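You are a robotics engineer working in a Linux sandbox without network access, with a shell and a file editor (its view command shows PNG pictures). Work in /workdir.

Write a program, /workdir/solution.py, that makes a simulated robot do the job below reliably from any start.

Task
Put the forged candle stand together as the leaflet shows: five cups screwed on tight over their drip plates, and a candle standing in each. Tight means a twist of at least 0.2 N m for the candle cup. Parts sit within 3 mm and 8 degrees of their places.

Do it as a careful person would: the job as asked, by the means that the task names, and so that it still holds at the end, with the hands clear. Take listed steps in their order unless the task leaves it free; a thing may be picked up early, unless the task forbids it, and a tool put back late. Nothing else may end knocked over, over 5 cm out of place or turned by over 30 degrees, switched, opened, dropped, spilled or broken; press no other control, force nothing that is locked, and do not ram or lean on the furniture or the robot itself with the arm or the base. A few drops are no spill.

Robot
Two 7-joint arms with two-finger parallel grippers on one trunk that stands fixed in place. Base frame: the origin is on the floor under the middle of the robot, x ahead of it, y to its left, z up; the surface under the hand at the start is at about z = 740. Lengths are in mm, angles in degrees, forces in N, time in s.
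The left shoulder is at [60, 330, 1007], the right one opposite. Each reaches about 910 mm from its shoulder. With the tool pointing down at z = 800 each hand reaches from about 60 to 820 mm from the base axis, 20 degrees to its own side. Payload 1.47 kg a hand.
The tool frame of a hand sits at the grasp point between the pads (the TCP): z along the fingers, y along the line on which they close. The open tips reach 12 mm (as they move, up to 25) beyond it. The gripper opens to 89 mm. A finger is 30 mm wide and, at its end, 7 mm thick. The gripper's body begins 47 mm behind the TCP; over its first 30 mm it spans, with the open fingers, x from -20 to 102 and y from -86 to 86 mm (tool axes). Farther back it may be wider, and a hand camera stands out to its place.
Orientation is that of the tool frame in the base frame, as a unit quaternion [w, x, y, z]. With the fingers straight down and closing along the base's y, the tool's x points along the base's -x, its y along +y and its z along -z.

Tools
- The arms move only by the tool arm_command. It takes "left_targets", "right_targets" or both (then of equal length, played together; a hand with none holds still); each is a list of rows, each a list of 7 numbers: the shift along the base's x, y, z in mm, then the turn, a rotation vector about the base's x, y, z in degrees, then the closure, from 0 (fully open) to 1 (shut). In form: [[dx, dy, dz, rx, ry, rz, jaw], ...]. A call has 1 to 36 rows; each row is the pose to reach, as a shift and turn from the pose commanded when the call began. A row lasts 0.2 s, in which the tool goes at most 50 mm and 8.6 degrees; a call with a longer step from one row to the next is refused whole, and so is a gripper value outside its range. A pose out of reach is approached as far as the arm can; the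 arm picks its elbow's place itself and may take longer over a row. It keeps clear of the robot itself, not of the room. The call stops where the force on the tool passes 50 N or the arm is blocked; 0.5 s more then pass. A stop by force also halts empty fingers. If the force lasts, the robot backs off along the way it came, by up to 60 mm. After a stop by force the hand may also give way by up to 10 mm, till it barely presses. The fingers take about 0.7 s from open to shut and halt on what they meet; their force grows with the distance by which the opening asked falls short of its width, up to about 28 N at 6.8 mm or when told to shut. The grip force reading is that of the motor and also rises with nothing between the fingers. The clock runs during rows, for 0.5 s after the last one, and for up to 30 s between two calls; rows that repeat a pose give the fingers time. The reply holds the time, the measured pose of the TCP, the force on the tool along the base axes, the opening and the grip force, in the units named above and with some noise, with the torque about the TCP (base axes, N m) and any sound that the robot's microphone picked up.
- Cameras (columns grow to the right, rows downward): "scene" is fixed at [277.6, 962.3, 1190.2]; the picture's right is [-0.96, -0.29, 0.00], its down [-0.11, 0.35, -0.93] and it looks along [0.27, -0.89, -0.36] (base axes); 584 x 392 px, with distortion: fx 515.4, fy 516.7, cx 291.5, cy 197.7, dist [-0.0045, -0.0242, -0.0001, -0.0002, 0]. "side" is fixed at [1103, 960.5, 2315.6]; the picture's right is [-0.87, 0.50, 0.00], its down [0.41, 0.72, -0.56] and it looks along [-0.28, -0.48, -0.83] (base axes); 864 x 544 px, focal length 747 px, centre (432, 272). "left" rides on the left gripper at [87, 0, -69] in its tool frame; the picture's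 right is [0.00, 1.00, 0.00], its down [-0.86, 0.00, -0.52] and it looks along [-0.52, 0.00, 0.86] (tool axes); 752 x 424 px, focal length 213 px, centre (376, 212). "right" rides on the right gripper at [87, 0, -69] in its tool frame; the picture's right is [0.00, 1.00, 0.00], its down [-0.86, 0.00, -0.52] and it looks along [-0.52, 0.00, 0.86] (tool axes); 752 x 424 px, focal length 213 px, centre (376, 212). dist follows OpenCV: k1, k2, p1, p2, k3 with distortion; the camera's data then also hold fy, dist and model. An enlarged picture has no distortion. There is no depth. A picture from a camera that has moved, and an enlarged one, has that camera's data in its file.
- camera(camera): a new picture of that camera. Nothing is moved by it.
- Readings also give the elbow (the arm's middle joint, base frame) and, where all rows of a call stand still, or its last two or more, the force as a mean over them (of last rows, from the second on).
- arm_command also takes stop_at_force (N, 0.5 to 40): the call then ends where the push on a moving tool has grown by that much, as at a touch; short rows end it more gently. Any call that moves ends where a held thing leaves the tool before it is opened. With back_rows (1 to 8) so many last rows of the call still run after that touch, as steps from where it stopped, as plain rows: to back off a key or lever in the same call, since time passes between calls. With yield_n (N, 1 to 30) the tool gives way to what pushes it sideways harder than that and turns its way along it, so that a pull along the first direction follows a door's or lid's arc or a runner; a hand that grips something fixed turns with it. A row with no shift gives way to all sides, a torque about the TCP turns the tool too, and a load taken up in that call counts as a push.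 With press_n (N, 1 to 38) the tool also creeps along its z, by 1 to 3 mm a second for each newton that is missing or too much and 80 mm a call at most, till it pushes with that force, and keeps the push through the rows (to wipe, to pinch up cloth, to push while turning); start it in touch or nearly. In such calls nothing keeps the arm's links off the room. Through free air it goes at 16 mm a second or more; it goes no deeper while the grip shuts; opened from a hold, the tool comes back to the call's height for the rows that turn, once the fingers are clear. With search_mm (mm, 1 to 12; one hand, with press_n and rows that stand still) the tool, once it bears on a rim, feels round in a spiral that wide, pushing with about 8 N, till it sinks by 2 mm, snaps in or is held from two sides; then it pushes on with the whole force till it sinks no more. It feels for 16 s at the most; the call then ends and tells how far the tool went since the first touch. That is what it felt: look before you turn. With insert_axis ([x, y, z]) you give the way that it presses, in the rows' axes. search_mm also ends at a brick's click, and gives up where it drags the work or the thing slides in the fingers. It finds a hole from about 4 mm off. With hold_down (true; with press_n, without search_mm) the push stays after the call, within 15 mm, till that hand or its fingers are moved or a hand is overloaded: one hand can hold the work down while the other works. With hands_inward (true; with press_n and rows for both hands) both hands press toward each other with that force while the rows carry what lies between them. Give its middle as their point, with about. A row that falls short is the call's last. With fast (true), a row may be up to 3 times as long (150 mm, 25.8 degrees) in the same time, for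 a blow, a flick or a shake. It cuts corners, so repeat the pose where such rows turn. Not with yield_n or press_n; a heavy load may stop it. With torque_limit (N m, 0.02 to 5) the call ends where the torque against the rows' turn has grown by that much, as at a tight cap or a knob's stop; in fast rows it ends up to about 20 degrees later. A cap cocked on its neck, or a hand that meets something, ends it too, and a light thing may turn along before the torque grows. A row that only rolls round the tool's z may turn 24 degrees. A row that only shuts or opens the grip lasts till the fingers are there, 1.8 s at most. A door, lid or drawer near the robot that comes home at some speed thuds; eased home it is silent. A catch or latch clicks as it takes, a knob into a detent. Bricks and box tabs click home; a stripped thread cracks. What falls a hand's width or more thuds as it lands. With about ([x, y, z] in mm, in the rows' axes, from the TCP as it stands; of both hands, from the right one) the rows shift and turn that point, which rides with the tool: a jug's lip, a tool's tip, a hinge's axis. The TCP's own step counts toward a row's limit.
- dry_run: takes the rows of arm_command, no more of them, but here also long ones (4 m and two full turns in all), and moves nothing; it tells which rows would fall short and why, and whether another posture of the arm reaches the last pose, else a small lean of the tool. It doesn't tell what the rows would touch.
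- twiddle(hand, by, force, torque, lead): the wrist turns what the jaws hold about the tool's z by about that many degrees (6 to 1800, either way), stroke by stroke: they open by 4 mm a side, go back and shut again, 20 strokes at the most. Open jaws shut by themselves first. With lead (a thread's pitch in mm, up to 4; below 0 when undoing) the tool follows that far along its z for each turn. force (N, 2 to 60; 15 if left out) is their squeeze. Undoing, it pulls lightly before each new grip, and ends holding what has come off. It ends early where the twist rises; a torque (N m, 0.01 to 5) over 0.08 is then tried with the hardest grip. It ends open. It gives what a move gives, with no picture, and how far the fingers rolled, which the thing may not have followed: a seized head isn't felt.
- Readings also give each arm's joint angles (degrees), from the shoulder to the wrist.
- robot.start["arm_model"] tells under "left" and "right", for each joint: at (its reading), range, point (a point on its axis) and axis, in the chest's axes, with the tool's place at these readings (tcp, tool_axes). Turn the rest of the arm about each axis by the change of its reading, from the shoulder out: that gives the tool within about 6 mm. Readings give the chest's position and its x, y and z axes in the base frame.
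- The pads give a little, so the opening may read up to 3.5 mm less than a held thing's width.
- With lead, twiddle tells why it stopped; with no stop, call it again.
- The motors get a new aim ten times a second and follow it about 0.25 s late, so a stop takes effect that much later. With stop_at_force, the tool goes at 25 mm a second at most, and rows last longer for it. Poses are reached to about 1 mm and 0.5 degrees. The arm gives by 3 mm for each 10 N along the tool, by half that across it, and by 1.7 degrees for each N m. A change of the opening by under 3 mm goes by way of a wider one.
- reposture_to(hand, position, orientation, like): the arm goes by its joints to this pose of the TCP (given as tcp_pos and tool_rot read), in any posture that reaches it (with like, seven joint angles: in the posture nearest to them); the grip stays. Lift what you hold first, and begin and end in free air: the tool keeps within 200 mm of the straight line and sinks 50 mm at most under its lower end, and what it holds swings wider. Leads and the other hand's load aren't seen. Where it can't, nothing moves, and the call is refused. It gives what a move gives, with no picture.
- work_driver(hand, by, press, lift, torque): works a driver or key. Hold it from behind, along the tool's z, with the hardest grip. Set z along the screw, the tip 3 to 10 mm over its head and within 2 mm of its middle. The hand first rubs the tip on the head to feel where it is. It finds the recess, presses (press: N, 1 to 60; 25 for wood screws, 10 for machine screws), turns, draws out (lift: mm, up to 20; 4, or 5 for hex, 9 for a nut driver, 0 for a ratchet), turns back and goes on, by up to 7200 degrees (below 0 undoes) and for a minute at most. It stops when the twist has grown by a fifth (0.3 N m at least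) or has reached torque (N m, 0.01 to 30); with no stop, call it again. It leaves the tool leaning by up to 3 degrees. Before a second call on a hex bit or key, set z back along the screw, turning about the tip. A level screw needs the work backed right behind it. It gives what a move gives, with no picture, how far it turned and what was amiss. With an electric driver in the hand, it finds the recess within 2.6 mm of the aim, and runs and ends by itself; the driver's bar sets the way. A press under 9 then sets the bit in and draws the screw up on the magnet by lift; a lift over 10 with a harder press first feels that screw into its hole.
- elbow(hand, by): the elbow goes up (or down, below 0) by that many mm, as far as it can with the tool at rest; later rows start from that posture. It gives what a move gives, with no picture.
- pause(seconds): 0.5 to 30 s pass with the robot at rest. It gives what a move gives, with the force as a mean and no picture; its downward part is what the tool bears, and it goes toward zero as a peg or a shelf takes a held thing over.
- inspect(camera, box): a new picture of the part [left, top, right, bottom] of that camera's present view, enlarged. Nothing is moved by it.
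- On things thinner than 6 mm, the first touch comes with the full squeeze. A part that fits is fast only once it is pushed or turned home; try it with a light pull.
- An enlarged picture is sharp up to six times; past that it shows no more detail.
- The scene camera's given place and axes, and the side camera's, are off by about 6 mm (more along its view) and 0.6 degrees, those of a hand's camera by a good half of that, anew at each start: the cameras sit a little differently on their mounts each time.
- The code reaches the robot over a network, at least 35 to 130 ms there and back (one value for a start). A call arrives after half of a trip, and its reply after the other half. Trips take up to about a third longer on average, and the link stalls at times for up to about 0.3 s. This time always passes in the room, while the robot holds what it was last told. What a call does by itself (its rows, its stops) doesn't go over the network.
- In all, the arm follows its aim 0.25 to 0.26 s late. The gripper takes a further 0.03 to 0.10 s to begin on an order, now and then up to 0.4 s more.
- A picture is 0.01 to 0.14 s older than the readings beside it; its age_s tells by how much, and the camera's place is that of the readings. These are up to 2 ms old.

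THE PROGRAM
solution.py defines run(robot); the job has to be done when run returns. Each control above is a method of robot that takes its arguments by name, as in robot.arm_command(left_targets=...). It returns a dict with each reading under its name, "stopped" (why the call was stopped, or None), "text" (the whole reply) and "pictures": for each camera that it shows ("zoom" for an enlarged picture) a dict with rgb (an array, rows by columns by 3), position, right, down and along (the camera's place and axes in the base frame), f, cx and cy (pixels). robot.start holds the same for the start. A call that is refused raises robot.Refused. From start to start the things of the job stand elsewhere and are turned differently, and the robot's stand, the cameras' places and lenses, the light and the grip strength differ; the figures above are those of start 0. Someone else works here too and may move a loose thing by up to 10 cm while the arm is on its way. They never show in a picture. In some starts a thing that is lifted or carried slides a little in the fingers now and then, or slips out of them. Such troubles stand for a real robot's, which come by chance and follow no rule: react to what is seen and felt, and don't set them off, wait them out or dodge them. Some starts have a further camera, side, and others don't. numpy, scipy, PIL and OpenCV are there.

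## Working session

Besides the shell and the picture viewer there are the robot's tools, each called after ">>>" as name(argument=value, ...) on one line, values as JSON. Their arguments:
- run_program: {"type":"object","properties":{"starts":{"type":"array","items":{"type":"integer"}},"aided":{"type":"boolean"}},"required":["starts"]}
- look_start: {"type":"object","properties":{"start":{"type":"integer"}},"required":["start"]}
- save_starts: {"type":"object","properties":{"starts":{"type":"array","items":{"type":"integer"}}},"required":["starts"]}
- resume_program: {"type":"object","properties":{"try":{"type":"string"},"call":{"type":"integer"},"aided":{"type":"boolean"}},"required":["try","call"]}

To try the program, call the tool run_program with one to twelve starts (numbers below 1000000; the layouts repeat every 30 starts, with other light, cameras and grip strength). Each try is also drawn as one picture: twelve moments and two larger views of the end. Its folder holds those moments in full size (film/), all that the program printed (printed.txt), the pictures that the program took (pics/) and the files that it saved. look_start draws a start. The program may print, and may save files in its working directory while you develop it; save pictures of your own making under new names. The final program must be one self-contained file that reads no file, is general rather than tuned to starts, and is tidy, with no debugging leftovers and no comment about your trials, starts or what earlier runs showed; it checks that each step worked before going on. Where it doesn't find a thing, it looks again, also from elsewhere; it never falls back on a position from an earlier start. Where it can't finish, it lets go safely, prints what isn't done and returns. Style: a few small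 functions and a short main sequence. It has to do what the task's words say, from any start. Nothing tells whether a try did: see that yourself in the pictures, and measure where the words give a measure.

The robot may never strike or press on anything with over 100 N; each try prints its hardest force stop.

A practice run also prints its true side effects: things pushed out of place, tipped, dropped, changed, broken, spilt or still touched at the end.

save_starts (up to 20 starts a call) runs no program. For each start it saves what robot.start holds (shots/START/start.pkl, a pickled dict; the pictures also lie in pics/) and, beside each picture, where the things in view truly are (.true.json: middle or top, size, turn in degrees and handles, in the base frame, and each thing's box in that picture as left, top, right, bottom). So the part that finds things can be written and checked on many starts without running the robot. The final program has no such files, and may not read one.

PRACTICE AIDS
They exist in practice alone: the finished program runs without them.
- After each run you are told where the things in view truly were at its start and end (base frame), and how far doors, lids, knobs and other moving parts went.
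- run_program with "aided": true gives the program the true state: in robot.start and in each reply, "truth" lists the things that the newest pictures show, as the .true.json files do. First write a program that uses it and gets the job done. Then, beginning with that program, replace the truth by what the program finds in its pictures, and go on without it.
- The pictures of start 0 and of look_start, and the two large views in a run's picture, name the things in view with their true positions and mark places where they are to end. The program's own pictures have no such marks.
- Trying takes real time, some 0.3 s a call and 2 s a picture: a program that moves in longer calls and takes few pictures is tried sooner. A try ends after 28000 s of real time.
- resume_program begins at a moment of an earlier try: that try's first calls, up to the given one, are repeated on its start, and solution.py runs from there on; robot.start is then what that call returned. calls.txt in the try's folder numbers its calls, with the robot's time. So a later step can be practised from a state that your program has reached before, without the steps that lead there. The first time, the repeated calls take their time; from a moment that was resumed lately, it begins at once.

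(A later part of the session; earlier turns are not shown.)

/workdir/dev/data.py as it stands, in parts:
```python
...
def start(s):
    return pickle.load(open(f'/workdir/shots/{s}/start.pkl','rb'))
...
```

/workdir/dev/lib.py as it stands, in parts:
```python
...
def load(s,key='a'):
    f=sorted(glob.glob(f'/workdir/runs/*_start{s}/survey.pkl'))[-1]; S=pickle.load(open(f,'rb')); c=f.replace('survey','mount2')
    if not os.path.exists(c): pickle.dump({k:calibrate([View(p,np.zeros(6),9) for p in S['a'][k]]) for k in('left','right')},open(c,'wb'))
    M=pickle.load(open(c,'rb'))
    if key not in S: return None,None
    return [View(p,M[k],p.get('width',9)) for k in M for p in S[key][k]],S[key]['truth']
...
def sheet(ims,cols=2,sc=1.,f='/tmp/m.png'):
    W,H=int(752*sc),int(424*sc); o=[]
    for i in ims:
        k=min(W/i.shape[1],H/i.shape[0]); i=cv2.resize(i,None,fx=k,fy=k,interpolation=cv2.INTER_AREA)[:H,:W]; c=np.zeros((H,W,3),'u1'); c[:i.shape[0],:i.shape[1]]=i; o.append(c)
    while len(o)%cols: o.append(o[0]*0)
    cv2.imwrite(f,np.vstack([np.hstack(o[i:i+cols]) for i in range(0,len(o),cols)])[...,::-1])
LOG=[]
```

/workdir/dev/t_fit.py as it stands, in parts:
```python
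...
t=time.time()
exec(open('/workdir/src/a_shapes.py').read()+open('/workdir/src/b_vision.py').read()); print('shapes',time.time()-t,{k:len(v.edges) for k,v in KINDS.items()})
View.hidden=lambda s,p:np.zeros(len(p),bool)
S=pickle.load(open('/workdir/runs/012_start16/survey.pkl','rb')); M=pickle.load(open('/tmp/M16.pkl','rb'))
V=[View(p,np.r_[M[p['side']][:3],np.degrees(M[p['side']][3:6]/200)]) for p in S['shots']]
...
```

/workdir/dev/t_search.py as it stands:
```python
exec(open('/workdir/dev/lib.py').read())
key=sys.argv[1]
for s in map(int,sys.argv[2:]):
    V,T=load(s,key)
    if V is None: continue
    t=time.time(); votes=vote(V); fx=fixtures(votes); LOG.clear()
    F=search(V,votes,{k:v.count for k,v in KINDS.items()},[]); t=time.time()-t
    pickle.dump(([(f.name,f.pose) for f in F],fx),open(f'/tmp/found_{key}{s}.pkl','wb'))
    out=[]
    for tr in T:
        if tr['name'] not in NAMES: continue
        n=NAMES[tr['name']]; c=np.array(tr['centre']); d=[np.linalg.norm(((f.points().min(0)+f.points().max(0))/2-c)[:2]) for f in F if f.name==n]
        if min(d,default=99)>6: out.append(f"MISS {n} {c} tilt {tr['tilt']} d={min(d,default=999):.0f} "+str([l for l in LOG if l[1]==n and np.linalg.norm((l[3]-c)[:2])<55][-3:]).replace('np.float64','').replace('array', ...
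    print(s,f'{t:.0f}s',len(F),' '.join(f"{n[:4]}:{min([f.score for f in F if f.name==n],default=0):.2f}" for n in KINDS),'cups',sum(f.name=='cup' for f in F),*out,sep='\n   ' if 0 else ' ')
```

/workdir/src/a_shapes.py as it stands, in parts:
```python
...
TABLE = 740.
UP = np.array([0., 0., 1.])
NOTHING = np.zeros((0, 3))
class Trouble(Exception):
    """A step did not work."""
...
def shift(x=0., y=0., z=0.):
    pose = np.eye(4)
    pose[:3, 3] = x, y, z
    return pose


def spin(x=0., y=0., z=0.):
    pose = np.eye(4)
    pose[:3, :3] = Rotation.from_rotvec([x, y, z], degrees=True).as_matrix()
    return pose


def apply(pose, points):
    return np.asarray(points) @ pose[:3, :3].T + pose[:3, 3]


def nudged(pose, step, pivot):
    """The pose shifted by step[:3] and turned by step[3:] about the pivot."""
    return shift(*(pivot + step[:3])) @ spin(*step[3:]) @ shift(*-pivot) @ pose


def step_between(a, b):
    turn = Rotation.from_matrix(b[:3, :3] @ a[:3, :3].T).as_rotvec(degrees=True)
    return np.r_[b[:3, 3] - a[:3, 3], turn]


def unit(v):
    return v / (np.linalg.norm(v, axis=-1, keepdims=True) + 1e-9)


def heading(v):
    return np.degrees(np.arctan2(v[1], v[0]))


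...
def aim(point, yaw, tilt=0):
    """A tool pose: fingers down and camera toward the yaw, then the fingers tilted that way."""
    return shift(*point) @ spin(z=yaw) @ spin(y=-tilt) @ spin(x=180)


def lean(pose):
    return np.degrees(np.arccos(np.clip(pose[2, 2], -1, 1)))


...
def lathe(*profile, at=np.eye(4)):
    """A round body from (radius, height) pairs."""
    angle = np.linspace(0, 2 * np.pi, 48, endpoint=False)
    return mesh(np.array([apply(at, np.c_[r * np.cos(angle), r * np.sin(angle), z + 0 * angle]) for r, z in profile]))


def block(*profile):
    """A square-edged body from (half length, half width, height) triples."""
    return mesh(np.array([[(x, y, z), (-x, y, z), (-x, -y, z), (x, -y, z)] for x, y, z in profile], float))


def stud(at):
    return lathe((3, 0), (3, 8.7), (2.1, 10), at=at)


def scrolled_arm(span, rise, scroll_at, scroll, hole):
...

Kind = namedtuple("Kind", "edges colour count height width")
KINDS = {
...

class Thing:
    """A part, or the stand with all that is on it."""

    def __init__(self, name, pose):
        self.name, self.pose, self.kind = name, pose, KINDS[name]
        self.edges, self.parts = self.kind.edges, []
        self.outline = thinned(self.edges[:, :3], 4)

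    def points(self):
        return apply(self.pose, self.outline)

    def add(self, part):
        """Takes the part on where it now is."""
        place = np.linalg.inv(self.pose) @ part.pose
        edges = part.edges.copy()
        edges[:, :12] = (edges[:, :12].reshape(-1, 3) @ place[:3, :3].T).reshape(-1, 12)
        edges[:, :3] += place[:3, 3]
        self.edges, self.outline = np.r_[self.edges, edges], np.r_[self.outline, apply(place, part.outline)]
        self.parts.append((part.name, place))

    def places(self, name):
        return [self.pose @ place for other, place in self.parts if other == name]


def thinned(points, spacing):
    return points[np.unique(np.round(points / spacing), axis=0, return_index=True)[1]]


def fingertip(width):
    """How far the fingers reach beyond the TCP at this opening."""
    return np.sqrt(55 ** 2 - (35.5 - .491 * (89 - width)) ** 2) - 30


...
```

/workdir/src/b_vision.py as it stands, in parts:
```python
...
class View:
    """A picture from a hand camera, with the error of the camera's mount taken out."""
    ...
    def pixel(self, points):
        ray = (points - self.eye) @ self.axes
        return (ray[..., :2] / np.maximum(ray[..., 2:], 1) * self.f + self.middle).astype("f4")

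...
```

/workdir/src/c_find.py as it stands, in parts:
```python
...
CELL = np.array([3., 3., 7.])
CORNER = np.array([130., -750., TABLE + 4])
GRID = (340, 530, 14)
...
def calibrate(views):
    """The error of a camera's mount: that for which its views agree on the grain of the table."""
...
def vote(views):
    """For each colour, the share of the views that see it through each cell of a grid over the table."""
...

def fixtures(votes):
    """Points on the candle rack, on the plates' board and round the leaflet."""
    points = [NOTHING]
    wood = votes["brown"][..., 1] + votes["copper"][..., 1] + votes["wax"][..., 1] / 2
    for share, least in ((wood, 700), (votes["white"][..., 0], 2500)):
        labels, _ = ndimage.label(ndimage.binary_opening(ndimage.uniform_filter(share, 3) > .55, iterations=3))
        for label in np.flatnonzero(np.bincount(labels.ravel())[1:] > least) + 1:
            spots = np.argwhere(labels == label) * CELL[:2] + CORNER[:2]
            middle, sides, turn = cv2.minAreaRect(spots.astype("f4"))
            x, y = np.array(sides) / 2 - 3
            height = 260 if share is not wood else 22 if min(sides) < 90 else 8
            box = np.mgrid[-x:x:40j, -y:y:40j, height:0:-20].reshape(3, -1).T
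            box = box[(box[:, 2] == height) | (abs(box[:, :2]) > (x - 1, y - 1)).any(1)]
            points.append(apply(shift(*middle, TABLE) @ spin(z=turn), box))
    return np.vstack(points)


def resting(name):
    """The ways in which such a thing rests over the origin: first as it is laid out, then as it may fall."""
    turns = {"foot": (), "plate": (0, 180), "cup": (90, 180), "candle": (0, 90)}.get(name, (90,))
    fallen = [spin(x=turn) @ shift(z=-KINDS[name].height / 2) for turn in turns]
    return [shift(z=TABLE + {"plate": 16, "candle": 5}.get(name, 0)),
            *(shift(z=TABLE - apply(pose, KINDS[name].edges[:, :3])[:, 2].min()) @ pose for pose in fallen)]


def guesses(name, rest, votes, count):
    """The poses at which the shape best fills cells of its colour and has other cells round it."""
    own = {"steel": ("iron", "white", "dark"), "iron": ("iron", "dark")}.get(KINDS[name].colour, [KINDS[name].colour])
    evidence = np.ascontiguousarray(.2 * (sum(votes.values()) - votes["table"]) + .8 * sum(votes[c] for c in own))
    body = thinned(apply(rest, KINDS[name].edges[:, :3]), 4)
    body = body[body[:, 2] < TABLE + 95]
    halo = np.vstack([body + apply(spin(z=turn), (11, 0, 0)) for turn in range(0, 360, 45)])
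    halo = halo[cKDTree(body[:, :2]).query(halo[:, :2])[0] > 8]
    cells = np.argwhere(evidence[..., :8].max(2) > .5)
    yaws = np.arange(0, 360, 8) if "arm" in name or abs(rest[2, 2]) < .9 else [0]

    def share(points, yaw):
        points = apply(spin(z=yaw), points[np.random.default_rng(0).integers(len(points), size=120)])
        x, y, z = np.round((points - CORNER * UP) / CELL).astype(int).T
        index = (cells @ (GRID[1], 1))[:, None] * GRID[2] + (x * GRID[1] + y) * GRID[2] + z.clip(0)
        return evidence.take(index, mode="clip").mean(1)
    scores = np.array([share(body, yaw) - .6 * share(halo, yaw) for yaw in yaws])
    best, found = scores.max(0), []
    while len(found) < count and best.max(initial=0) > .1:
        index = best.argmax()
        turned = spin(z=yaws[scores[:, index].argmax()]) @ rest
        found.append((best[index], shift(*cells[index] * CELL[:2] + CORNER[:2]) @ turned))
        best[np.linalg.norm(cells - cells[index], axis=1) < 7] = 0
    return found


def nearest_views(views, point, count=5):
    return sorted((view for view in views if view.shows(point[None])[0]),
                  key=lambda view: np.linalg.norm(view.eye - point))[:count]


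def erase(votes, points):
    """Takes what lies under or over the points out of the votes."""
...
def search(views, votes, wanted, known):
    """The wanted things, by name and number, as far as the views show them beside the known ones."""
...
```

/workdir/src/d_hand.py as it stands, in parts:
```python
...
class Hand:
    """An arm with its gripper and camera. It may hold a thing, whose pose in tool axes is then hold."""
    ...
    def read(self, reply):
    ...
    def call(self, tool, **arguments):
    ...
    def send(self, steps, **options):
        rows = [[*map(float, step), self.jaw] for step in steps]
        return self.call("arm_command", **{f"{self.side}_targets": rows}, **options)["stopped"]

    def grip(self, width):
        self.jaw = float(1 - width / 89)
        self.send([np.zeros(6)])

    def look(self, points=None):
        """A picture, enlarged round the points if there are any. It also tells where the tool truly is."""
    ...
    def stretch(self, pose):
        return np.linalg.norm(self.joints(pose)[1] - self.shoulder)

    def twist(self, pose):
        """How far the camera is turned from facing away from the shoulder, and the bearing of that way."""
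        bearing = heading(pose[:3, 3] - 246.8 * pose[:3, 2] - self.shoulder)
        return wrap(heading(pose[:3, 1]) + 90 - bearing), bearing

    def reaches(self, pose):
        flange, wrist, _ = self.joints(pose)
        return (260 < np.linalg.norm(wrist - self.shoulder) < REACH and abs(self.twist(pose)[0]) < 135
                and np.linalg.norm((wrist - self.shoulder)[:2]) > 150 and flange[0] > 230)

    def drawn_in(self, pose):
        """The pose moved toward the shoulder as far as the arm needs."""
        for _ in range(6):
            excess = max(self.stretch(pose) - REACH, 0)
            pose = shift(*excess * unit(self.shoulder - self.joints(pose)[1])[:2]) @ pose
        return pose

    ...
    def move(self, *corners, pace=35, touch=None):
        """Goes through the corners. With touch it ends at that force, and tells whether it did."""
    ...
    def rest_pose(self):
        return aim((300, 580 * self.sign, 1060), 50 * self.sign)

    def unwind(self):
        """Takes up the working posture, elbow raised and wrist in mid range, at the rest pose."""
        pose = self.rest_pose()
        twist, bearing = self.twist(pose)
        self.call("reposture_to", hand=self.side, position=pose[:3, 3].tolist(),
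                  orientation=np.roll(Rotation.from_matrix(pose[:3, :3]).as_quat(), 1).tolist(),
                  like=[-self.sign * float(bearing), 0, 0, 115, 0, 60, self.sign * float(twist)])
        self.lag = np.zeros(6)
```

View /tmp/m.png

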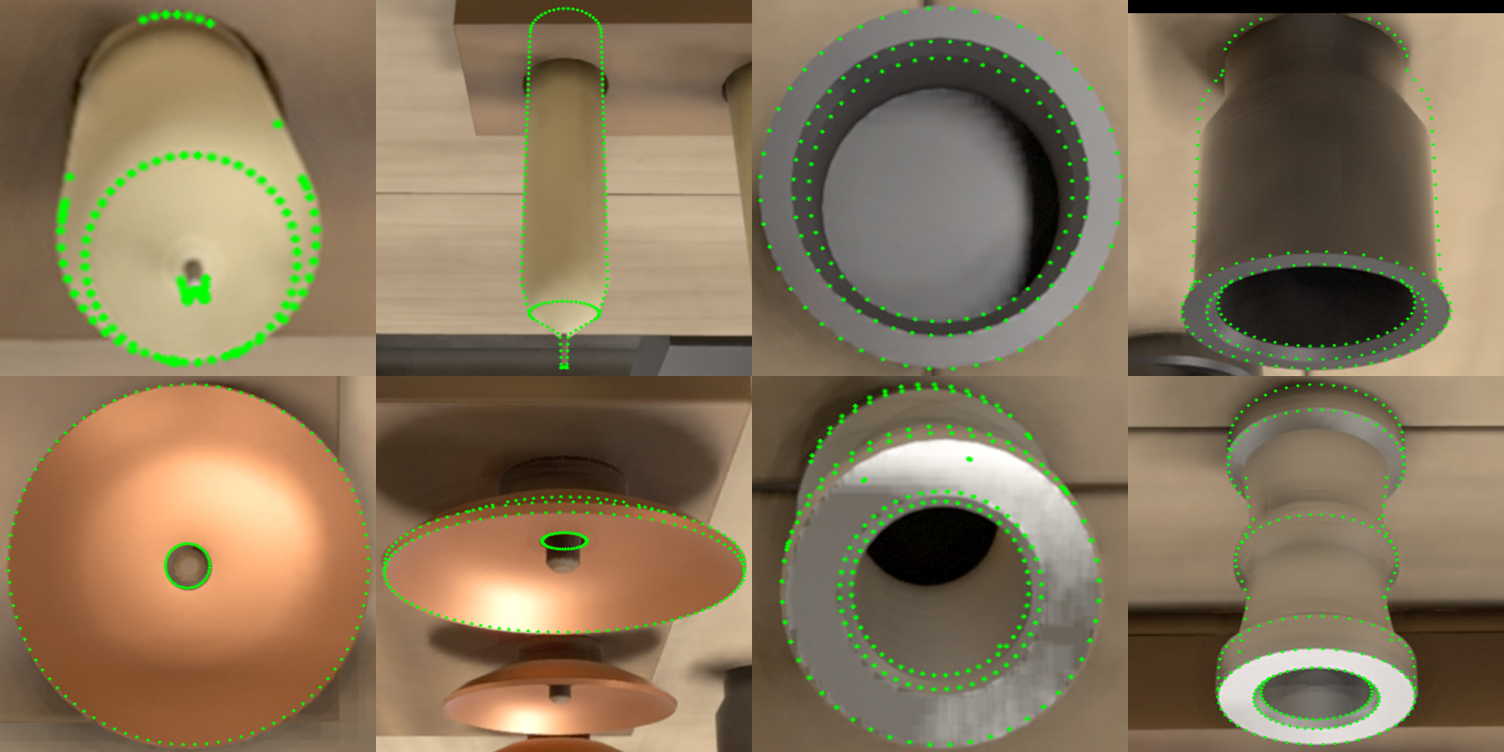

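```bash
cd /workdir; cat > /tmp/t5.py <<'E'
exec(open('/workdir/dev/lib.py').read())
S=pickle.load(open('/workdir/runs/012_start16/survey.pkl','rb')); M=pickle.load(open('/tmp/M16.pkl','rb'))
V=[View(p,np.r_[M[p['side']][:3],np.degrees(M[p['side']][3:6]/200)],89) for p in S['shots']]
ims=[]
def unroll(v,pose,H,R=20,k=9):
    # picture rectified onto the plane through the axis that faces the camera
    d=v.eye-pose[:3,3]; ax=pose[:3,2]; s=unit(np.cross(ax,d))
    z,r=np.mgrid[H:-6:-1/k,-R:R:1/k]; im=cv2.remap((255*(v.rgb/255.)**.7).astype('u1'),v.pixel(pose[:3,3]+z[...,None]*ax+r[...,None]*s),None,2)
    for zz in range(0,H,5): cv2.line(im,(0,int((H-zz)*k)),(12,int((H-zz)*k)),(255,0,0)); cv2.putText(im,str(zz),(14,int((H-zz)*k)+4),0,.35,(0,0,255))
    for rr in (-15,-14,-12,-10,10,12,14,15): im[::6,int((R+rr)*k)]=(0,255,0)
    return im
for kind,ks,p in(('cup',[34,35,36],(545,-116,740)),):
    E=KINDS[kind].edges; E=E[E[:,2]>31]; vs=[V[k] for k in ks]
    pose,sc=fit(E,shift(*p),vs,[8,8,2,0,0,0]); print(kind,pose[:3,3],sc)
    for v in vs:
        print(v.eye-pose[:3,3],step_between(pose,fit(E,pose,[v],[3,3,3,0,0,0])[0]))
        if (v.eye-pose[:3,3])[2]<130: ims.append(unroll(v,fit(E,pose,[v],[3,3,0,0,0,0])[0],44))
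E=KINDS['candle'].edges; E=E[(E[:,2]>20)&(E[:,2]<79)]; pose,sc=fit(E,shift(470,533,745),[V[15],V[16],V[17]],[8,8,0,5,5,0]); print(pose,sc)
for k in (16,17):
    print(V[k].eye-pose[:3,3]); ims.append(unroll(V[k],pose@shift(z=62),44))
cv2.imwrite('/tmp/m.png',np.hstack(ims)[...,::-1])
E
python3 /tmp/t5.py
```

```text
cup [ 545.87 -117.32  740.32] 1.0155514282799663
[ -0.25  13.82 182.03] [0.05 0.02 0.58 0.   0.   0.  ]
[  3.54 -75.55 158.75] [-0.2  -0.32  0.73  0.    0.    0.  ]
[   0.77 -136.86   99.36] [ 0.12 -0.25  0.08  0.    0.    0.  ]
[[  1.    -0.     0.04 468.85]
 [ -0.     1.     0.01 532.99]
 [ -0.04  -0.01   1.   745.04]
 [  0.     0.     0.     1.  ]] 1.0914649381870176
[ 34.13   4.29 238.55]
[163.58   0.06 147.1 ]
```

View /tmp/m.png

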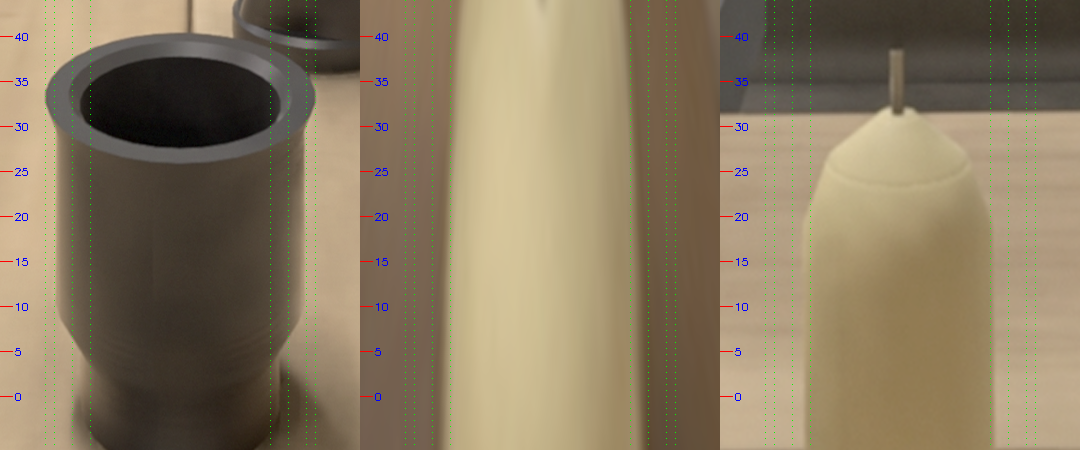

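```bash
cd /workdir; python3 - <<'E'
s=open('src/a_shapes.py').read()
a=s.index('Kind = namedtuple'); b=s.index('class Thing')
s=s[:a]+'''# A part is gripped at grip over its base, where it has that width; the fingertips may go depth lower.
Kind = namedtuple("Kind", "edges colour height width grip depth")
KINDS = {
    "foot": Kind(np.vstack([lathe((80, 0), (80, 9.2), (17, 19)), lathe((17, 19), (17, 24), (8, 24)),
                            block((6, 4, 24), (6, 4, 178), (3, 3, 188)), stud(shift(z=191))]), "iron", 201, 10, 155, 16),
    "sleeve": Kind(lathe((7.5, 0), (15.9, 0), (15.9, 6), (14.5, 6.1), (14.5, 55.9), (15.9, 56), (15.9, 62), (7.5, 62)),
                   "iron", 62, 32, 58, 14),
    "long arm": Kind(scrolled_arm(125, 46, 79, 15.5, (6.5, 4.5)), "iron", 16, 30, 13, 10.5),
    "collar": Kind(lathe((8.7, 0), (12.5, 0), (15.7, 3.5), (17.6, 8.5), (18, 13), (17.6, 17.5), (15.7, 22.5),
                         (12.5, 26), (8.7, 26), (7.7, 25)), "brass", 26, 36, 13, 10),
    "short arm": Kind(scrolled_arm(88, 40, 51, 12, (4.5, 6.5)), "iron", 16, 30, 13, 10.5),
    "spindle": Kind(lathe((8.7, 0), (13.7, 0), (13.7, 5), (11, 6), (9.8, 17), (12, 23), (9.8, 29), (11, 40), (13.7, 41),
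                          (13.7, 46), (8.7, 46), (7.7, 45)), "steel", 46, 27, 43, 13),
    "plate": Kind(lathe((3.4, 0), (10, 0), (19, 2.6), (26.5, 6.6), (26.5, 8), (19, 4.1), (10, 1.5), (3.4, 1.5)),
                  "copper", 8, 53, 7.3, 11),
    "cup": Kind(lathe((3, 0), (11, 0), (11, 6), (13.6, 12), (13.6, 31), (15, 33), (15, 34), (12.25, 34), (11.05, 32.8)),
                "iron", 34, 29, 29, 15),
    "candle": Kind(lathe((.1, 0), (10.5, 0), (10.5, 80), (8, 87), (2, 92), (.7, 92), (.7, 99)), "wax", 92, 21, 60, 18),
}
STACK = {"sleeve": 24, "long arm": 86, "collar": 102, "short arm": 128, "spindle": 144}
SEATS = {"long arm": (125, 46), "short arm": (88, 40)}
COUNTS = {**dict.fromkeys(STACK, 1), "plate": 5, "cup": 5, "candle": 5}


'''+s[b:]
s=s.replace('''    def places(self, name):
        return [self.pose @ place for other, place in self.parts if other == name]
''','''    def places(self, name):
        return [place for other, place in self.parts if other == name]
''')
open('src/a_shapes.py','w').write(s)

s=open('src/c_find.py').read()
s=s.replace('"candle": 5}','"candle": 6}')
s=s.replace('''    cells = np.argwhere(evidence[..., :8]''','''    if name == "spindle":                   # its sides mirror the table
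        body, halo = (points[points[:, 2] > body[:, 2].max() - 8] for points in (body, halo))
    cells = np.argwhere(evidence[..., :8]''')
a=s.index('def fixtures'); b=s.index('def resting')
s=s[:a]+'''def regions(share, least):
    """The cells of each region of at least that many cells in which the share is high."""
    labels, _ = ndimage.label(ndimage.binary_opening(ndimage.uniform_filter(share, 3) > .55, iterations=3))
    return [np.argwhere(labels == label) for label in np.flatnonzero(np.bincount(labels.ravel())[1:] > least) + 1]


def fixtures(votes):
    """Points on the candle rack, on the plates' board and round the leaflet."""
    points = [NOTHING]
    wood = votes["brown"][..., 1] + votes["copper"][..., 1] + votes["wax"][..., 1] / 2
    for share, least in ((wood, 700), (votes["white"][..., 0], 2500)):
        for cells in regions(share, least):
            middle, sides, turn = cv2.minAreaRect((cells * CELL[:2] + CORNER[:2]).astype("f4"))
            x, y = np.array(sides) / 2 - 3
            height = 260 if share is not wood else 22 if min(sides) < 90 else 8
            box = np.mgrid[-x:x:40j, -y:y:40j, height:0:-20].reshape(3, -1).T
            box = box[(box[:, 2] == height) | (abs(box[:, :2]) > (x - 1, y - 1)).any(1)]
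            points.append(apply(shift(*middle, TABLE) @ spin(z=turn), box))
    return np.vstack(points)


def table_top(votes):
    """Which cells are over the table and off the leaflet."""
    top = np.zeros(GRID[:2], "u1")
    bare = max(regions(votes["table"][..., 0], 0), key=len)
    for cells, value in ((bare, 1), *((cells, 0) for cells in regions(votes["white"][..., 0], 2500))):
        cv2.fillConvexPoly(top, cv2.convexHull(cells[:, ::-1].astype("i4")), value)
    return top


'''+s[b:]
open('src/c_find.py','w').write(s)
E
cat > src/e_scene.py <<'E'


# ---------------------------------------------------------------- the scene

LOOKOUTS = [(360, 480, 120, 10), (720, 480, 60, 10), (540, 600, -60, 40), (720, 300, -60, 25),
            (720, 180, 0, 25), (480, 240, 0, 25), (360, 120, 30, 25)]


class Scene:
    """The hands, and what they have seen on the table."""

    def __init__(self, robot):
        self.hands = [Hand(robot, side) for side in ("left", "right")]
        self.stand, self.loose, self.fixed, self.spots = None, [], NOTHING, NOTHING
        self.reserved = NOTHING

    def points(self, *without):
        things = [thing for thing in (self.stand, *self.loose) if thing and thing not in without]
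        return np.vstack([self.fixed, *(thing.points() for thing in things)])

    def travel(self, hand, goal):
        """Takes the hand to the goal, after the other one has gone out of its way."""
        for other in self.hands:
            if other is not hand and not other.rests():
                other.travel(other.rest_pose(), self.points(other.held))
        hand.travel(goal, self.points(hand.held))

    def look_round(self, hand, offset):
        height = max(1020, self.stand.points()[:, 2].max() + 65 if self.stand else 0)
        views = []
        for x, y, yaw, tilt in LOOKOUTS:
            self.travel(hand, hand.drawn_in(aim((x - offset, y * hand.sign, height), (yaw - offset) * hand.sign, tilt)))
            if hand.width > 12:
                hand.grip(9)
            views.append(hand.look())
        if not hand.mount.any():
            hand.mount = calibrate(views)
        return views

    def survey(self):
        """Finds the stand and all that is not yet on it; looks again from elsewhere if something is missing."""
        views = []
        for offset in (0, 40):
            views += [view for hand in self.hands for view in self.look_round(hand, offset)]
            votes = vote(views)
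            self.fixed, top = fixtures(votes), table_top(votes)
            self.spots = np.c_[np.argwhere(ndimage.binary_erosion(top, iterations=20)[::8, ::8]) * 8 * CELL[:2]
                               + CORNER[:2]]
            for share in votes.values():
                share[top == 0] = 0
            stand = self.stand or Thing("foot", shift(z=TABLE))
            if not find_stand(stand, views, votes):
                missing = ["foot"]
                continue
            wanted = {name: count - len(stand.places(name)) for name, count in COUNTS.items()}
            self.stand, self.loose = stand, search(views, votes, wanted, [stand])
            missing = [name for name in wanted if sum(thing.name == name for thing in self.loose) < wanted[name]]
            if not missing:
                return
        print("Not found:", ", ".join(missing))
        if "foot" in missing:
            raise Trouble("the foot is not in sight")


def find_stand(stand, views, votes):
    turned = spin(z=heading(stand.pose[:, 0]))
    fits = [fit(stand.edges, pose @ turned, nearest_views(views, pose[:3, 3] + 100 * UP), (9, 9, 0, 0, 0, 90),
                blurs=(4, 2, 0)) for _, pose in guesses("foot", shift(z=TABLE), votes, 3)]
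    pose, score = max(fits, key=lambda entry: entry[1], default=(None, 0))
    if score > .35:
        stand.pose = pose
        erase(votes, stand.points()[stand.points()[:, 2] < TABLE + 30])
    return score > .35


# ---------------------------------------------------------------- picking up and putting down

TILTS = (0, 15, 25, 35, 45, 55, 65, -20, -35)
Plan = namedtuple("Plan", "hand hold goal")


def pinch(point, yaw, tilt, width, depth):
    """The tool pose that has the point well between the pads, and the fingertips depth under it."""
    inset = depth / (np.cos(np.radians(tilt)) + abs(np.sin(np.radians(tilt))))
    return aim(point, yaw, tilt) @ shift(np.sign(tilt) * max(15.5 - inset, 0), 0, inset - fingertip(width))


def grasps(thing, tilts=TILTS):
    """The tool poses for holding the thing, each with its tilt."""
    kind = thing.kind
    point = apply(thing.pose, (0, 0, kind.grip))
    if thing.name == "foot" or thing.name in SEATS:
        yaws = heading(thing.pose[:, 0]) + np.arange(0, 360, 90 if thing.name == "foot" else 180)
    else:
        yaws = heading(thing.pose[:, 2]) + np.array([0, 180]) if 30 < lean(thing.pose) < 150 else range(0, 360, 15)
    depth = min(kind.depth, point[2] - TABLE - 2.5)
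    return [(tilt, pinch(point, yaw, tilt, kind.width, depth)) for tilt in tilts for yaw in yaws]


def backed(tool, distance=60):
    return tool @ shift(z=-distance)


def effort(hand, tool, width, points, rise):
    """How awkward it is to come to this tool pose and to rise from it; infinite if it cannot be done."""
    poses = tool, shift(z=rise) @ tool, backed(tool)
    if not all(map(hand.reaches, poses[:2])):
        return np.inf
    room = min(hand.room(pose, width, points) for pose in poses)
    return np.inf if room < 0 else (2 * max(12 - room, 0) + max(hand.stretch(tool) - 600, 0) / 4
                                    + abs(hand.twist(tool)[0]) / 15)


def ranked(scene, thing, options):
    """The grasps that a hand can take, the easiest first, as effort, hand and tool pose."""
    points = scene.points(thing)
    own = thing.points()[np.linalg.norm(thing.outline[:, :2], axis=1) > 30]
    rated = [(abs(tilt) + effort(hand, tool, thing.kind.width + 18, np.r_[points, own], 35) + 5 * hand.rests(), hand, tool)
             for hand in scene.hands for tilt, tool in options]
    return sorted((entry for entry in rated if entry[0] < np.inf), key=lambda entry: entry[0])


def alike(name, pose):
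    """The poses in which such a thing is as good as at this pose."""
    poses = [pose @ spin(z=yaw) for yaw in range(0, 360, 180 if name in SEATS else 15)]
    if name in STACK and name not in SEATS:
        poses += [pose @ shift(z=KINDS[name].height) @ spin(x=180) for pose in poses]
    return poses


def plan_carry(scene, thing, goals, rise, tilts=TILTS, points=None):
    """The easiest way to take the thing to one of the goals, or None."""
    points, best = scene.points(thing) if points is None else points, (np.inf, None)
    for cost, hand, tool in ranked(scene, thing, grasps(thing, tilts))[:25]:
        hold = np.linalg.inv(tool) @ thing.pose
        for goal in goals if cost < best[0] else ():
            end = goal @ np.linalg.inv(hold)
            if end[2, 2] < -.4:
                total = cost + effort(hand, end, thing.kind.width + 14, points, rise)
                best = min(best, (total, Plan(hand, hold, goal)), key=lambda entry: entry[0])
    return best[1]


def sight(scene, hand, thing, spread):
    """Finds the thing again, near where it was, in an enlarged picture."""
    near = thing.edges[np.linalg.norm(apply(thing.pose, thing.edges[:, :3]) - hand.pose[:3, 3], axis=1) < 230]
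    if thing.name == "candle" and lean(thing.pose) < 30:
        near = near[near[:, 2] > 18]
    view = hand.look(apply(thing.pose, near[:, :3]))
    pose, score = fit(near, thing.pose, [view], spread, scene.points(thing), blurs=(3, 1, 0))
    if score < .4:
        raise Trouble(f"the {thing.name} is not where it was")
    thing.pose = pose


def take(scene, hand, thing, hold):
    """Looks at the thing from close by and closes the fingers on it."""
    scene.travel(hand, backed(thing.pose @ np.linalg.inv(hold)))
    hand.grip(thing.kind.width + 18)
    fallen, tall = lean(thing.pose) > 8, thing.name == "candle"
    turn = 25 if thing.name == "foot" else 8 * (fallen or thing.name in SEATS)
    sight(scene, hand, thing, (10, 10, 3 * fallen, *[4 * (fallen or tall)] * 2, turn))
    tool = thing.pose @ np.linalg.inv(hold)
    hand.move(backed(tool, 40))
    if hand.move(tool, touch=8) and np.linalg.norm(step_between(tool, hand.pose)[:3]) > 3:
        raise Trouble(f"the fingers met something on their way to the {thing.name}")
    hand.grip(0)
    hand.held, hand.hold = thing, np.linalg.inv(hand.pose) @ thing.pose
    hand.hold[1, 3] = hold[1, 3]
    if hand.width < thing.kind.width / 2:
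        hand.held = None
        raise Trouble(f"the fingers missed the {thing.name}")


def pick_up(scene, thing, plan):
    take(scene, plan.hand, thing, plan.hold)
    plan.hand.move(shift(z=35) @ plan.hand.pose, pace=12)


def let_go(hand, distance=50):
    hand.held = None
    hand.grip(min(hand.width + 16, 89))
    hand.move(hand.drawn_in(backed(hand.pose, distance)), pace=20)


def check_hold(hand, view):
    """Finds how the held thing sits between the fingers, and tells by how much that differs from before."""
    thing, before = hand.held, hand.pose @ hand.hold
    pose, score = fit(thing.edges, before, [view], (7, 1, 7, 2, 12, 2), axes=hand.pose[:3, :3], blurs=(2, 1, .4, 0))
    if score < .35:
        raise Trouble(f"the {thing.name} has moved in the fingers")
    thing.pose, hand.hold = pose, np.linalg.inv(hand.pose) @ pose
    return abs(step_between(before, pose)).max()


def put_down(scene, hand, goal):
    """Stands the held thing on the table."""
    def tool(height):
        return shift(z=height) @ goal @ np.linalg.inv(hand.hold)
    scene.travel(hand, tool(30))
    hand.move(tool(12))
    hand.move(tool(-8), touch=3)
    hand.held.pose = goal
    let_go(hand)


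def free_spots(scene, thing):
    """Upright poses on the table with space round them, the nearest first."""
    taken = cKDTree(np.r_[scene.points(thing), scene.reserved][:, :2])
    spots = scene.spots[[min(np.linalg.norm(spot - hand.shoulder[:2]) for hand in scene.hands) < 660
                         and spot[0] > 290 for spot in scene.spots]]
    outline = thinned(thing.outline * (1, 1, 0), 10)
    poses = [shift(*spot, TABLE) @ spin(z=yaw) for spot in spots for yaw in ((0, 45, 90, 135) if thing.name in SEATS else (0,))]
    rated = []
    for pose in poses:
        space = taken.query(apply(pose, outline)[:, :2])[0].min()
        if space > 25:
            rated.append((np.linalg.norm(pose[:2, 3] - thing.pose[:2, 3]) + 10 * max(70 - space, 0), pose))
    return [pose for _, pose in sorted(rated, key=lambda entry: entry[0])]


def park(scene, thing):
    """Moves the thing to a free spot within easy reach; tells whether a hand could."""
    for spot in free_spots(scene, thing)[:40:4] if ranked(scene, thing, grasps(thing)) else ():
        plan = plan_carry(scene, thing, alike(thing.name, spot), 30)
        if plan:
            pick_up(scene, thing, plan)
            put_down(scene, plan.hand, plan.goal)
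            return True
    return False


# ---------------------------------------------------------------- sliding

def glide(start, end, pace):
    step = step_between(start, end)
    count = int(max(np.linalg.norm(step[:3]), 2.5 * abs(step[5])) / pace) + 1
    return [nudged(start, step * part, start[:3, 3]) for part in np.arange(1, count + 1) / count]


def plan_slide(scene, thing, options, ends, claim):
    """The cheapest slide to one of the ends (cost, pose): its plan, the area it needs and the things in that area.

    The claim, in the thing's own axes, is an area round its end in which nothing else should stand.
    """
    others = [other for other in (scene.stand, *scene.loose) if other is not thing]
    plots = [thinned(points * (1, 1, 0), 5) for points in (scene.fixed, *(other.points() for other in others))]
    owner = np.repeat(np.arange(len(plots)), [len(plot) for plot in plots])
    fees = np.array([3000] + [{"foot": 3000, "plate": 1500, "candle": 1500}.get(other.name, 300 if other.name in SEATS else 100)
                              for other in others])
    outline, plots, rated = thinned(thing.outline * (1, 1, 0), 12), np.vstack(plots), []
    for cost, end in ends:
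        swept = np.vstack([apply(pose, outline) for pose in glide(thing.pose, end, 20)]) * (1, 1, 0)
        area = np.r_[swept, apply(end, claim) * (1, 1, 0)]
        close = cKDTree(area).query(plots, distance_upper_bound=14)[0] < 14
        close[owner == 0] = cKDTree(swept).query(plots[owner == 0], distance_upper_bound=10)[0] < 10
        hit = np.unique(owner[close])
        rated.append((cost + fees[hit].sum(), end, area, [others[index - 1] for index in hit if fees[index] < 1000]))
    holds = ranked(scene, thing, options)
    for _, end, area, blockers in sorted(rated, key=lambda entry: entry[0]):
        points = scene.points(thing, *blockers)
        for _, hand, tool in holds[:12]:
            hold = np.linalg.inv(tool) @ thing.pose
            if all(effort(hand, pose @ np.linalg.inv(hold), 30, points, 0) < np.inf for pose in glide(thing.pose, end, 60)[::-1]):
                return Plan(hand, hold, end), area, blockers
    raise Trouble(f"no way to slide the {thing.name} within reach")


def slide(scene, thing, options, ends, claim=NOTHING, lift=0):
    """Clears the way, then draws the thing over the table, bearing so much of its weight."""
    plan, area, blockers = plan_slide(scene, thing, options, ends, claim)
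    hand, reserved = plan.hand, scene.reserved
    scene.reserved = np.r_[reserved, area]
    while blockers:
        moved = next((blocker for blocker in blockers if park(scene, blocker)), None)
        if not moved:
            raise Trouble(f"the {blockers[0].name} is in the way of the {thing.name}")
        blockers.remove(moved)
    scene.reserved = reserved
    take(scene, hand, thing, plan.hold)
    for pose in glide(thing.pose, plan.goal, 70):
        hand.send([(0, 0, np.clip(.25 * (lift + hand.force[2]), -3, 3), 0, 0, 0)])
        goal = pose @ np.linalg.inv(hand.hold)
        goal[2, 3], hand.lag = hand.pose[2, 3], np.zeros(6)
        hand.move(goal, pace=10)
    hand.send([(0, 0, .3 * hand.force[2], 0, 0, 0)])
    thing.pose = shift(*thing.pose[:2, 3], TABLE) @ spin(z=heading(thing.pose[:, 0]))
    let_go(hand)
    sight(scene, hand, thing, (10, 10, 0, 0, 0, 12))


def bring_foot_in(scene):
    """Slides the foot to where both hands can work straight down on all five seats."""
    foot = scene.stand
    spots = np.mgrid[-170:171:10, -170:171:10, 0:1].reshape(3, -1).T
    across = np.sort(abs(spots[:, :2]), 1)[:, 0]
    claim = spots[(np.linalg.norm(spots, axis=1) < 100) | (across < 55) & (np.hypot(spots[:, 0] / 170, spots[:, 1] / 140) < 1)]
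    ends = []
    for x, y in np.mgrid[330:520:20, -140:141:20].reshape(2, -1).T:
        far = max(np.hypot(x - hand.shoulder[0], y - hand.shoulder[1]) for hand in scene.hands)
        ends += [(max(far - 490, 0) + abs(turn), shift(x, y, TABLE) @ spin(z=heading(foot.pose[:, 0]) + turn))
                 for turn in (0, 30, -30, 60, -60) if far < 560]
    slide(scene, foot, grasps(foot), ends, claim, lift=11)
    scene.reserved = apply(foot.pose, claim)


def bring_arm_in(scene, arm):
    """Slides an arm by one of its seats until a hand can take it by the hub."""
    span, rise = SEATS[arm.name]
    options = [(tilt, pinch(apply(arm.pose, (x, 0, rise - 2)), yaw, tilt, 24, 10))
               for x in (span, -span) for tilt in TILTS[:6] for yaw in range(0, 360, 15)]
    ends = []
    for x, y, turn in np.mgrid[-210:1:30, -120:121:30, -60:61:20].reshape(3, -1).T:
        moved = Thing(arm.name, nudged(arm.pose, np.array([x, y, 0, 0, 0, turn]), arm.pose[:3, 3]))
        if any(hand.reaches(shift(15, 0, 40) @ tool) for hand in scene.hands for _, tool in grasps(moved, (0, 25, 35))):
            ends.append((np.hypot(x, y) / 2 + abs(turn), moved.pose))
    slide(scene, arm, options, ends, np.mgrid[-20:21:10, -50:51:10, 0:1].reshape(3, -1).T)
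E
cat > src/f_job.py <<'E'


# ---------------------------------------------------------------- the job

def entry_height(name):
    """How far over its place a part first meets the post, stud or cup that guides it."""
    return KINDS["foot"].height - STACK[name] if name in STACK else {"plate": 10, "cup": 8.5, "candle": 24.5}[name]


def fetch(scene, name, place):
    """Picks up such a part in a way that suits its place; first brings it within reach if need be."""
    goal = scene.stand.pose @ place
    lowest = shift(z=max(entry_height(name) - KINDS[name].grip - 52, 0)) @ goal
    for _ in range(4):
        things = sorted((thing for thing in scene.loose if thing.name == name),
                        key=lambda thing: np.linalg.norm(thing.pose[:2, 3] - goal[:2, 3]))
        if not things:
            raise Trouble(f"no {name} in sight")
        for thing in things:
            points = scene.points(thing)
            points = points[np.linalg.norm(points[:, :2] - goal[:2, 3], axis=1) > 16]
            rise = goal[2, 3] + entry_height(name) + 28 - lowest[2, 3]
            plan = plan_carry(scene, thing, alike(name, lowest), rise, (0,) if name == "cup" else TILTS, points)
            if plan:
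                pick_up(scene, thing, plan)
                return plan.hand, place @ np.linalg.inv(lowest) @ plan.goal
        if not any(park(scene, thing) for thing in things):
            if name not in SEATS:
                break
            bring_arm_in(scene, things[0])
    raise Trouble(f"no hand can take the {name}")


def line_up(scene, hand, place):
    """Holds the part over its place and looks at both. Returns the place as seen."""
    thing, stand = hand.held, scene.stand
    entry = entry_height(thing.name)
    goal = stand.pose @ place
    base = apply(place, (0, 0, thing.kind.height * (place[2, 2] < 0)))
    offset = stand.edges[:, :3] - base - entry * UP
    guide = stand.edges[(np.linalg.norm(offset[:, :2], axis=1) < 28) & (offset[:, 2] > (-60 if thing.name in STACK else -entry - 12))]
    seen = stand.pose
    for _ in range(3):
        hover = shift(z=entry + 28) @ goal @ np.linalg.inv(hand.hold)
        if np.linalg.norm(hover[:3, 3] - hand.pose[:3, 3]) > 70:
            scene.travel(hand, hover)
        else:
            hand.move(hover)
        held = thing.points()
        view = hand.look(np.r_[held[np.linalg.norm(held - hand.pose[:3, 3], axis=1) < 75], apply(seen, guide[:, :3])])
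        change = check_hold(hand, view)
        seen, score = fit(guide, seen, [view], (10, 10, 1, 0, 0, 0), thing.points(), blurs=(3, 1, .4, 0))
        if score < .35:
            raise Trouble("the stand is not where it was")
        change, goal = max(change, np.linalg.norm((seen @ place - goal)[:3, 3])), seen @ place
        if change < 4:
            break
    return goal


def lower(scene, hand, place):
    """Lowers the held part over its guide, as far as the hand can follow it. Returns its place as seen."""
    name = hand.held.name
    entry = entry_height(name)
    for _ in range(4):
        goal = line_up(scene, hand, place)
        tool = goal @ np.linalg.inv(hand.hold)
        top = apply(np.linalg.inv(tool), scene.stand.pose[:3, 3] + KINDS["foot"].height * UP)
        end = max((top[2] + 42) / tool[2, 2], -2) if name in STACK else -2
        for height in (entry + 12, entry + 3):
            hand.move(shift(z=height) @ tool)
        hand.move(shift(z=end) @ tool, touch=6 if name in STACK else 4)
        left = hand.pose[2, 3] - tool[2, 3]
        LOG.append(f"lower {name}: entry {entry} end {end:.1f} left {left:.1f} miss {step_between(tool, hand.pose)} F {hand.force}")
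        if left < (entry if name == "cup" else max(end, 0) + 2.5):
            return goal
        hand.move(shift(z=entry + 20) @ tool, pace=15)
    raise Trouble(f"the {name} does not go on")


def screw(hand):
    """Turns the cup until it is tight."""
    hand.held = None
    for _ in range(5):
        reply = hand.call("twiddle", hand=hand.side, by=1440, lead=1, torque=.3)
        LOG.append(reply["text"])
        if "twist" in reply["text"]:
            break
    hand.jaw = float(1 - hand.width / 89)


def mount(scene, name, place):
    """Puts one part on its place and checks that it sits there."""
    hand, place = fetch(scene, name, place)
    part = hand.held
    goal = lower(scene, hand, place)
    if name == "cup":
        screw(hand)
    let_go(hand, 40)
    part.pose = goal
    view = hand.look(part.points())
    tilt = 5 * (name not in STACK or name in SEATS)
    part.pose, score = fit(part.edges, goal, [view], (1, 1, 12, tilt, tilt, 6 * (name in SEATS)), scene.stand.points(), blurs=(3, 1, 0))
    off = step_between(goal, part.pose)
    LOG.append(f"mounted {name}: score {score:.2f} off {off}")
    if score < .35 or abs(off[2]) > 2.5:
        raise Trouble(f"the {name} does not sit on its place")
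    scene.loose.remove(part)
    scene.stand.add(part)


def seats(stand):
    """The five seats in the stand's axes, the middle one first."""
    return [shift(z=190)] + [shift(*apply(stand.places(name)[0], (x, 0, 0))[:2], STACK[name] + rise)
                             for name, (span, rise) in SEATS.items() for x in (span, -span)]


def free_hands(scene):
    """Sets down what a hand still holds and takes both hands up."""
    for hand in scene.hands:
        if hand.held is scene.stand:
            let_go(hand)
        hand.move(hand.drawn_in(shift(z=40) @ hand.pose), pace=15)
        if hand.held:
            put_down(scene, hand, free_spots(scene, hand.held)[0])


def insist(scene, step, *arguments):
    """Does the step; after any trouble it frees the hands, looks at everything anew and tries again."""
    for attempt in range(5):
        try:
            if attempt:
                free_hands(scene)
                scene.survey()
            return step(scene, *arguments)
        except Trouble as trouble:
            print("Trouble:", trouble)
            LOG.append(f"TROUBLE {trouble}")
    raise Trouble("gave up")


def run(robot):
    scene = Scene(robot)
    for hand in scene.hands:
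        hand.move(shift(z=max(1040 - hand.pose[2, 3], 0)) @ hand.pose)
        hand.unwind()
    scene.survey()
    insist(scene, bring_foot_in)
    for name, height in STACK.items():
        insist(scene, mount, name, shift(z=height) @ spin(z=90 * (name == "short arm")))
    for name, height, order in (("plate", 0, 1), ("cup", 1.5, 1), ("candle", 11, -1)):
        for seat in seats(scene.stand)[::order]:
            insist(scene, mount, name, shift(z=height) @ seat)
E
python3 - <<'E'
s=open('/workdir/src/d_hand.py').read()
s=s.replace('''    def unwind(self):''','''    def rests(self):
        return np.linalg.norm(self.pose[:3, 3] - self.rest_pose()[:3, 3]) < 20

    def unwind(self):''')
open('/workdir/src/d_hand.py','w').write(s)
s=open('/workdir/dev/t_search.py').read()
s=s.replace("F=search(V,votes,{k:v.count for k,v in KINDS.items()},[]);","top=table_top(votes)\n    for sh in votes.values(): sh[top==0]=0\n    st=Thing('foot',shift(z=TABLE)); st.score=find_stand(st,V,votes)\n    F=[st]+search(V,votes,COUNTS,[st]);").replace("(f.name,f.pose) for f in F],fx)","(f.name,f.pose) for f in F],fx,top)")
open('/workdir/dev/t_search.py','w').write(s)
E
(python3 dev/t_search.py a 0 1 2 3 4 5 > /tmp/o1 2>&1 & python3 dev/t_search.py a 6 7 8 9 10 11 > /tmp/o2 2>&1; wait); cat /tmp/o1 /tmp/o2 | cut -c1-260
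```

```text
0 43s 21 foot:1.00 slee:1.37 long:0.53 coll:1.38 shor:0.54 spin:0.62 plat:1.33 cup:1.27 cand:0.56 cups 5 MISS long arm [771. 278. 768.] tilt 0 d=993 [] MISS short arm [679. 440. 765.] tilt 0 d=1149 [] MISS spindle [688. 252. 763.] tilt 0 d=488 [] MISS candle [
1 14s 21 foot:1.00 slee:1.43 long:1.01 coll:1.19 shor:1.06 spin:1.19 plat:1.29 cup:1.30 cand:0.65 cups 5 MISS candle [450. 284. 791.] tilt 0 d=10 [(True, 'candle', 2, ([414., 311., 744.]), (0.36), 0.49), (True, 'candle', 2, ([473., 252., 765.]), (0.25), 0.46),
2 15s 21 foot:1.00 slee:1.45 long:1.04 coll:1.39 shor:1.00 spin:1.17 plat:1.32 cup:1.30 cand:0.70 cups 5 MISS candle [517. 408. 791.] tilt 0 d=6 [(True, 'candle', 1, ([509., 383., 744.]), (0.37), 0.37), (True, 'candle', 2, ([515., 431., 769.]), (0.17), 0.37), 
3 21s 21 foot:1.00 slee:1.52 long:1.10 coll:1.36 shor:0.95 spin:0.55 plat:1.24 cup:1.31 cand:0.67 cups 5 MISS spindle [700. 306. 763.] tilt 0 d=490 []
4 17s 21 foot:1.00 slee:1.38 long:1.10 coll:1.26 shor:0.96 spin:1.18 plat:1.37 cup:1.24 cand:0.71 cups 5 MISS foot [653. 112. 840.] tilt 0 d=83 []
5 17s 21 foot:1.00 slee:1.56 long:1.11 coll:1.43 shor:1.13 spin:0.59 plat:1.41 cup:1.35 cand:0.66 cups 5 MISS spindle [687. 403. 763.] tilt 0 d=995 []
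6 36s 20 foot:1.00 slee:1.34 long:0.00 coll:1.29 shor:0.58 spin:1.45 plat:1.34 cup:1.25 cand:0.64 cups 5 MISS long arm [822. 335. 768.] tilt 0 d=999 [] MISS short arm [647. 490. 765.] tilt 0 d=1159 [] MISS candle [528. 276. 791.] tilt 0 d=7 [(True, 'candle', 1
7 14s 21 foot:1.00 slee:1.39 long:1.11 coll:1.39 shor:1.01 spin:1.33 plat:1.26 cup:1.37 cand:0.58 cups 5 MISS candle [429. 192. 791.] tilt 0 d=13 [(True, 'candle', 2, ([423., 245., 748.]), (0.24), 0.42), (True, 'candle', 2, ([452., 146., 757.]), (0.17), 0.42),
8 23s 21 foot:1.00 slee:1.43 long:1.05 coll:1.41 shor:0.54 spin:1.19 plat:1.32 cup:1.26 cand:0.62 cups 5 MISS short arm [814. 180. 765.] tilt 0 d=897 [] MISS candle [498. 250. 791.] tilt 0 d=56 [(True, 'candle', 2, ([454., 271., 759.]), (0.25), 0.41), (True, '
9 15s 21 foot:1.00 slee:1.36 long:1.09 coll:1.41 shor:0.95 spin:1.18 plat:1.32 cup:1.28 cand:0.68 cups 5 MISS candle [419. 273. 791.] tilt 0 d=8 [(True, 'candle', 1, ([409., 237., 747.]), (0.31), 0.56), (True, 'candle', 2, ([427., 251., 762.]), (0.31), 0.42), 
10 15s 21 foot:1.00 slee:1.49 long:1.12 coll:1.50 shor:1.04 spin:1.21 plat:1.37 cup:1.31 cand:0.70 cups 5
11 16s 21 foot:1.00 slee:1.54 long:1.13 coll:1.38 shor:1.07 spin:1.16 plat:1.36 cup:1.37 cand:0.64 cups 5 MISS candle [565. 269. 791.] tilt 0 d=7 [(True, 'candle', 1, ([578., 261., 745.]), (0.33), 0.54), (True, 'candle', 2, ([537., 258., 747.]), (0.21), 0.4), 
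```

```bash
cd /workdir; cat > /tmp/t6.py <<'E'
exec(open('/workdir/dev/lib.py').read())
ims=[]
for s in (0,3):
    V,T=load(s); votes=vote(V); top=table_top(votes)
    a=np.dstack([votes['table'][...,0],top*.6,votes['white'][...,0]]); ims.append((a[::-1,::-1]*255).astype('u1'))
    print([len(c) for c in regions(votes['table'][...,0],0)])
sheet(ims,2,.8)
E
python3 /tmp/t6.py
```

```text
[117859, 85, 25, 32, 2510, 84, 263]
[119937, 1872, 149]
```

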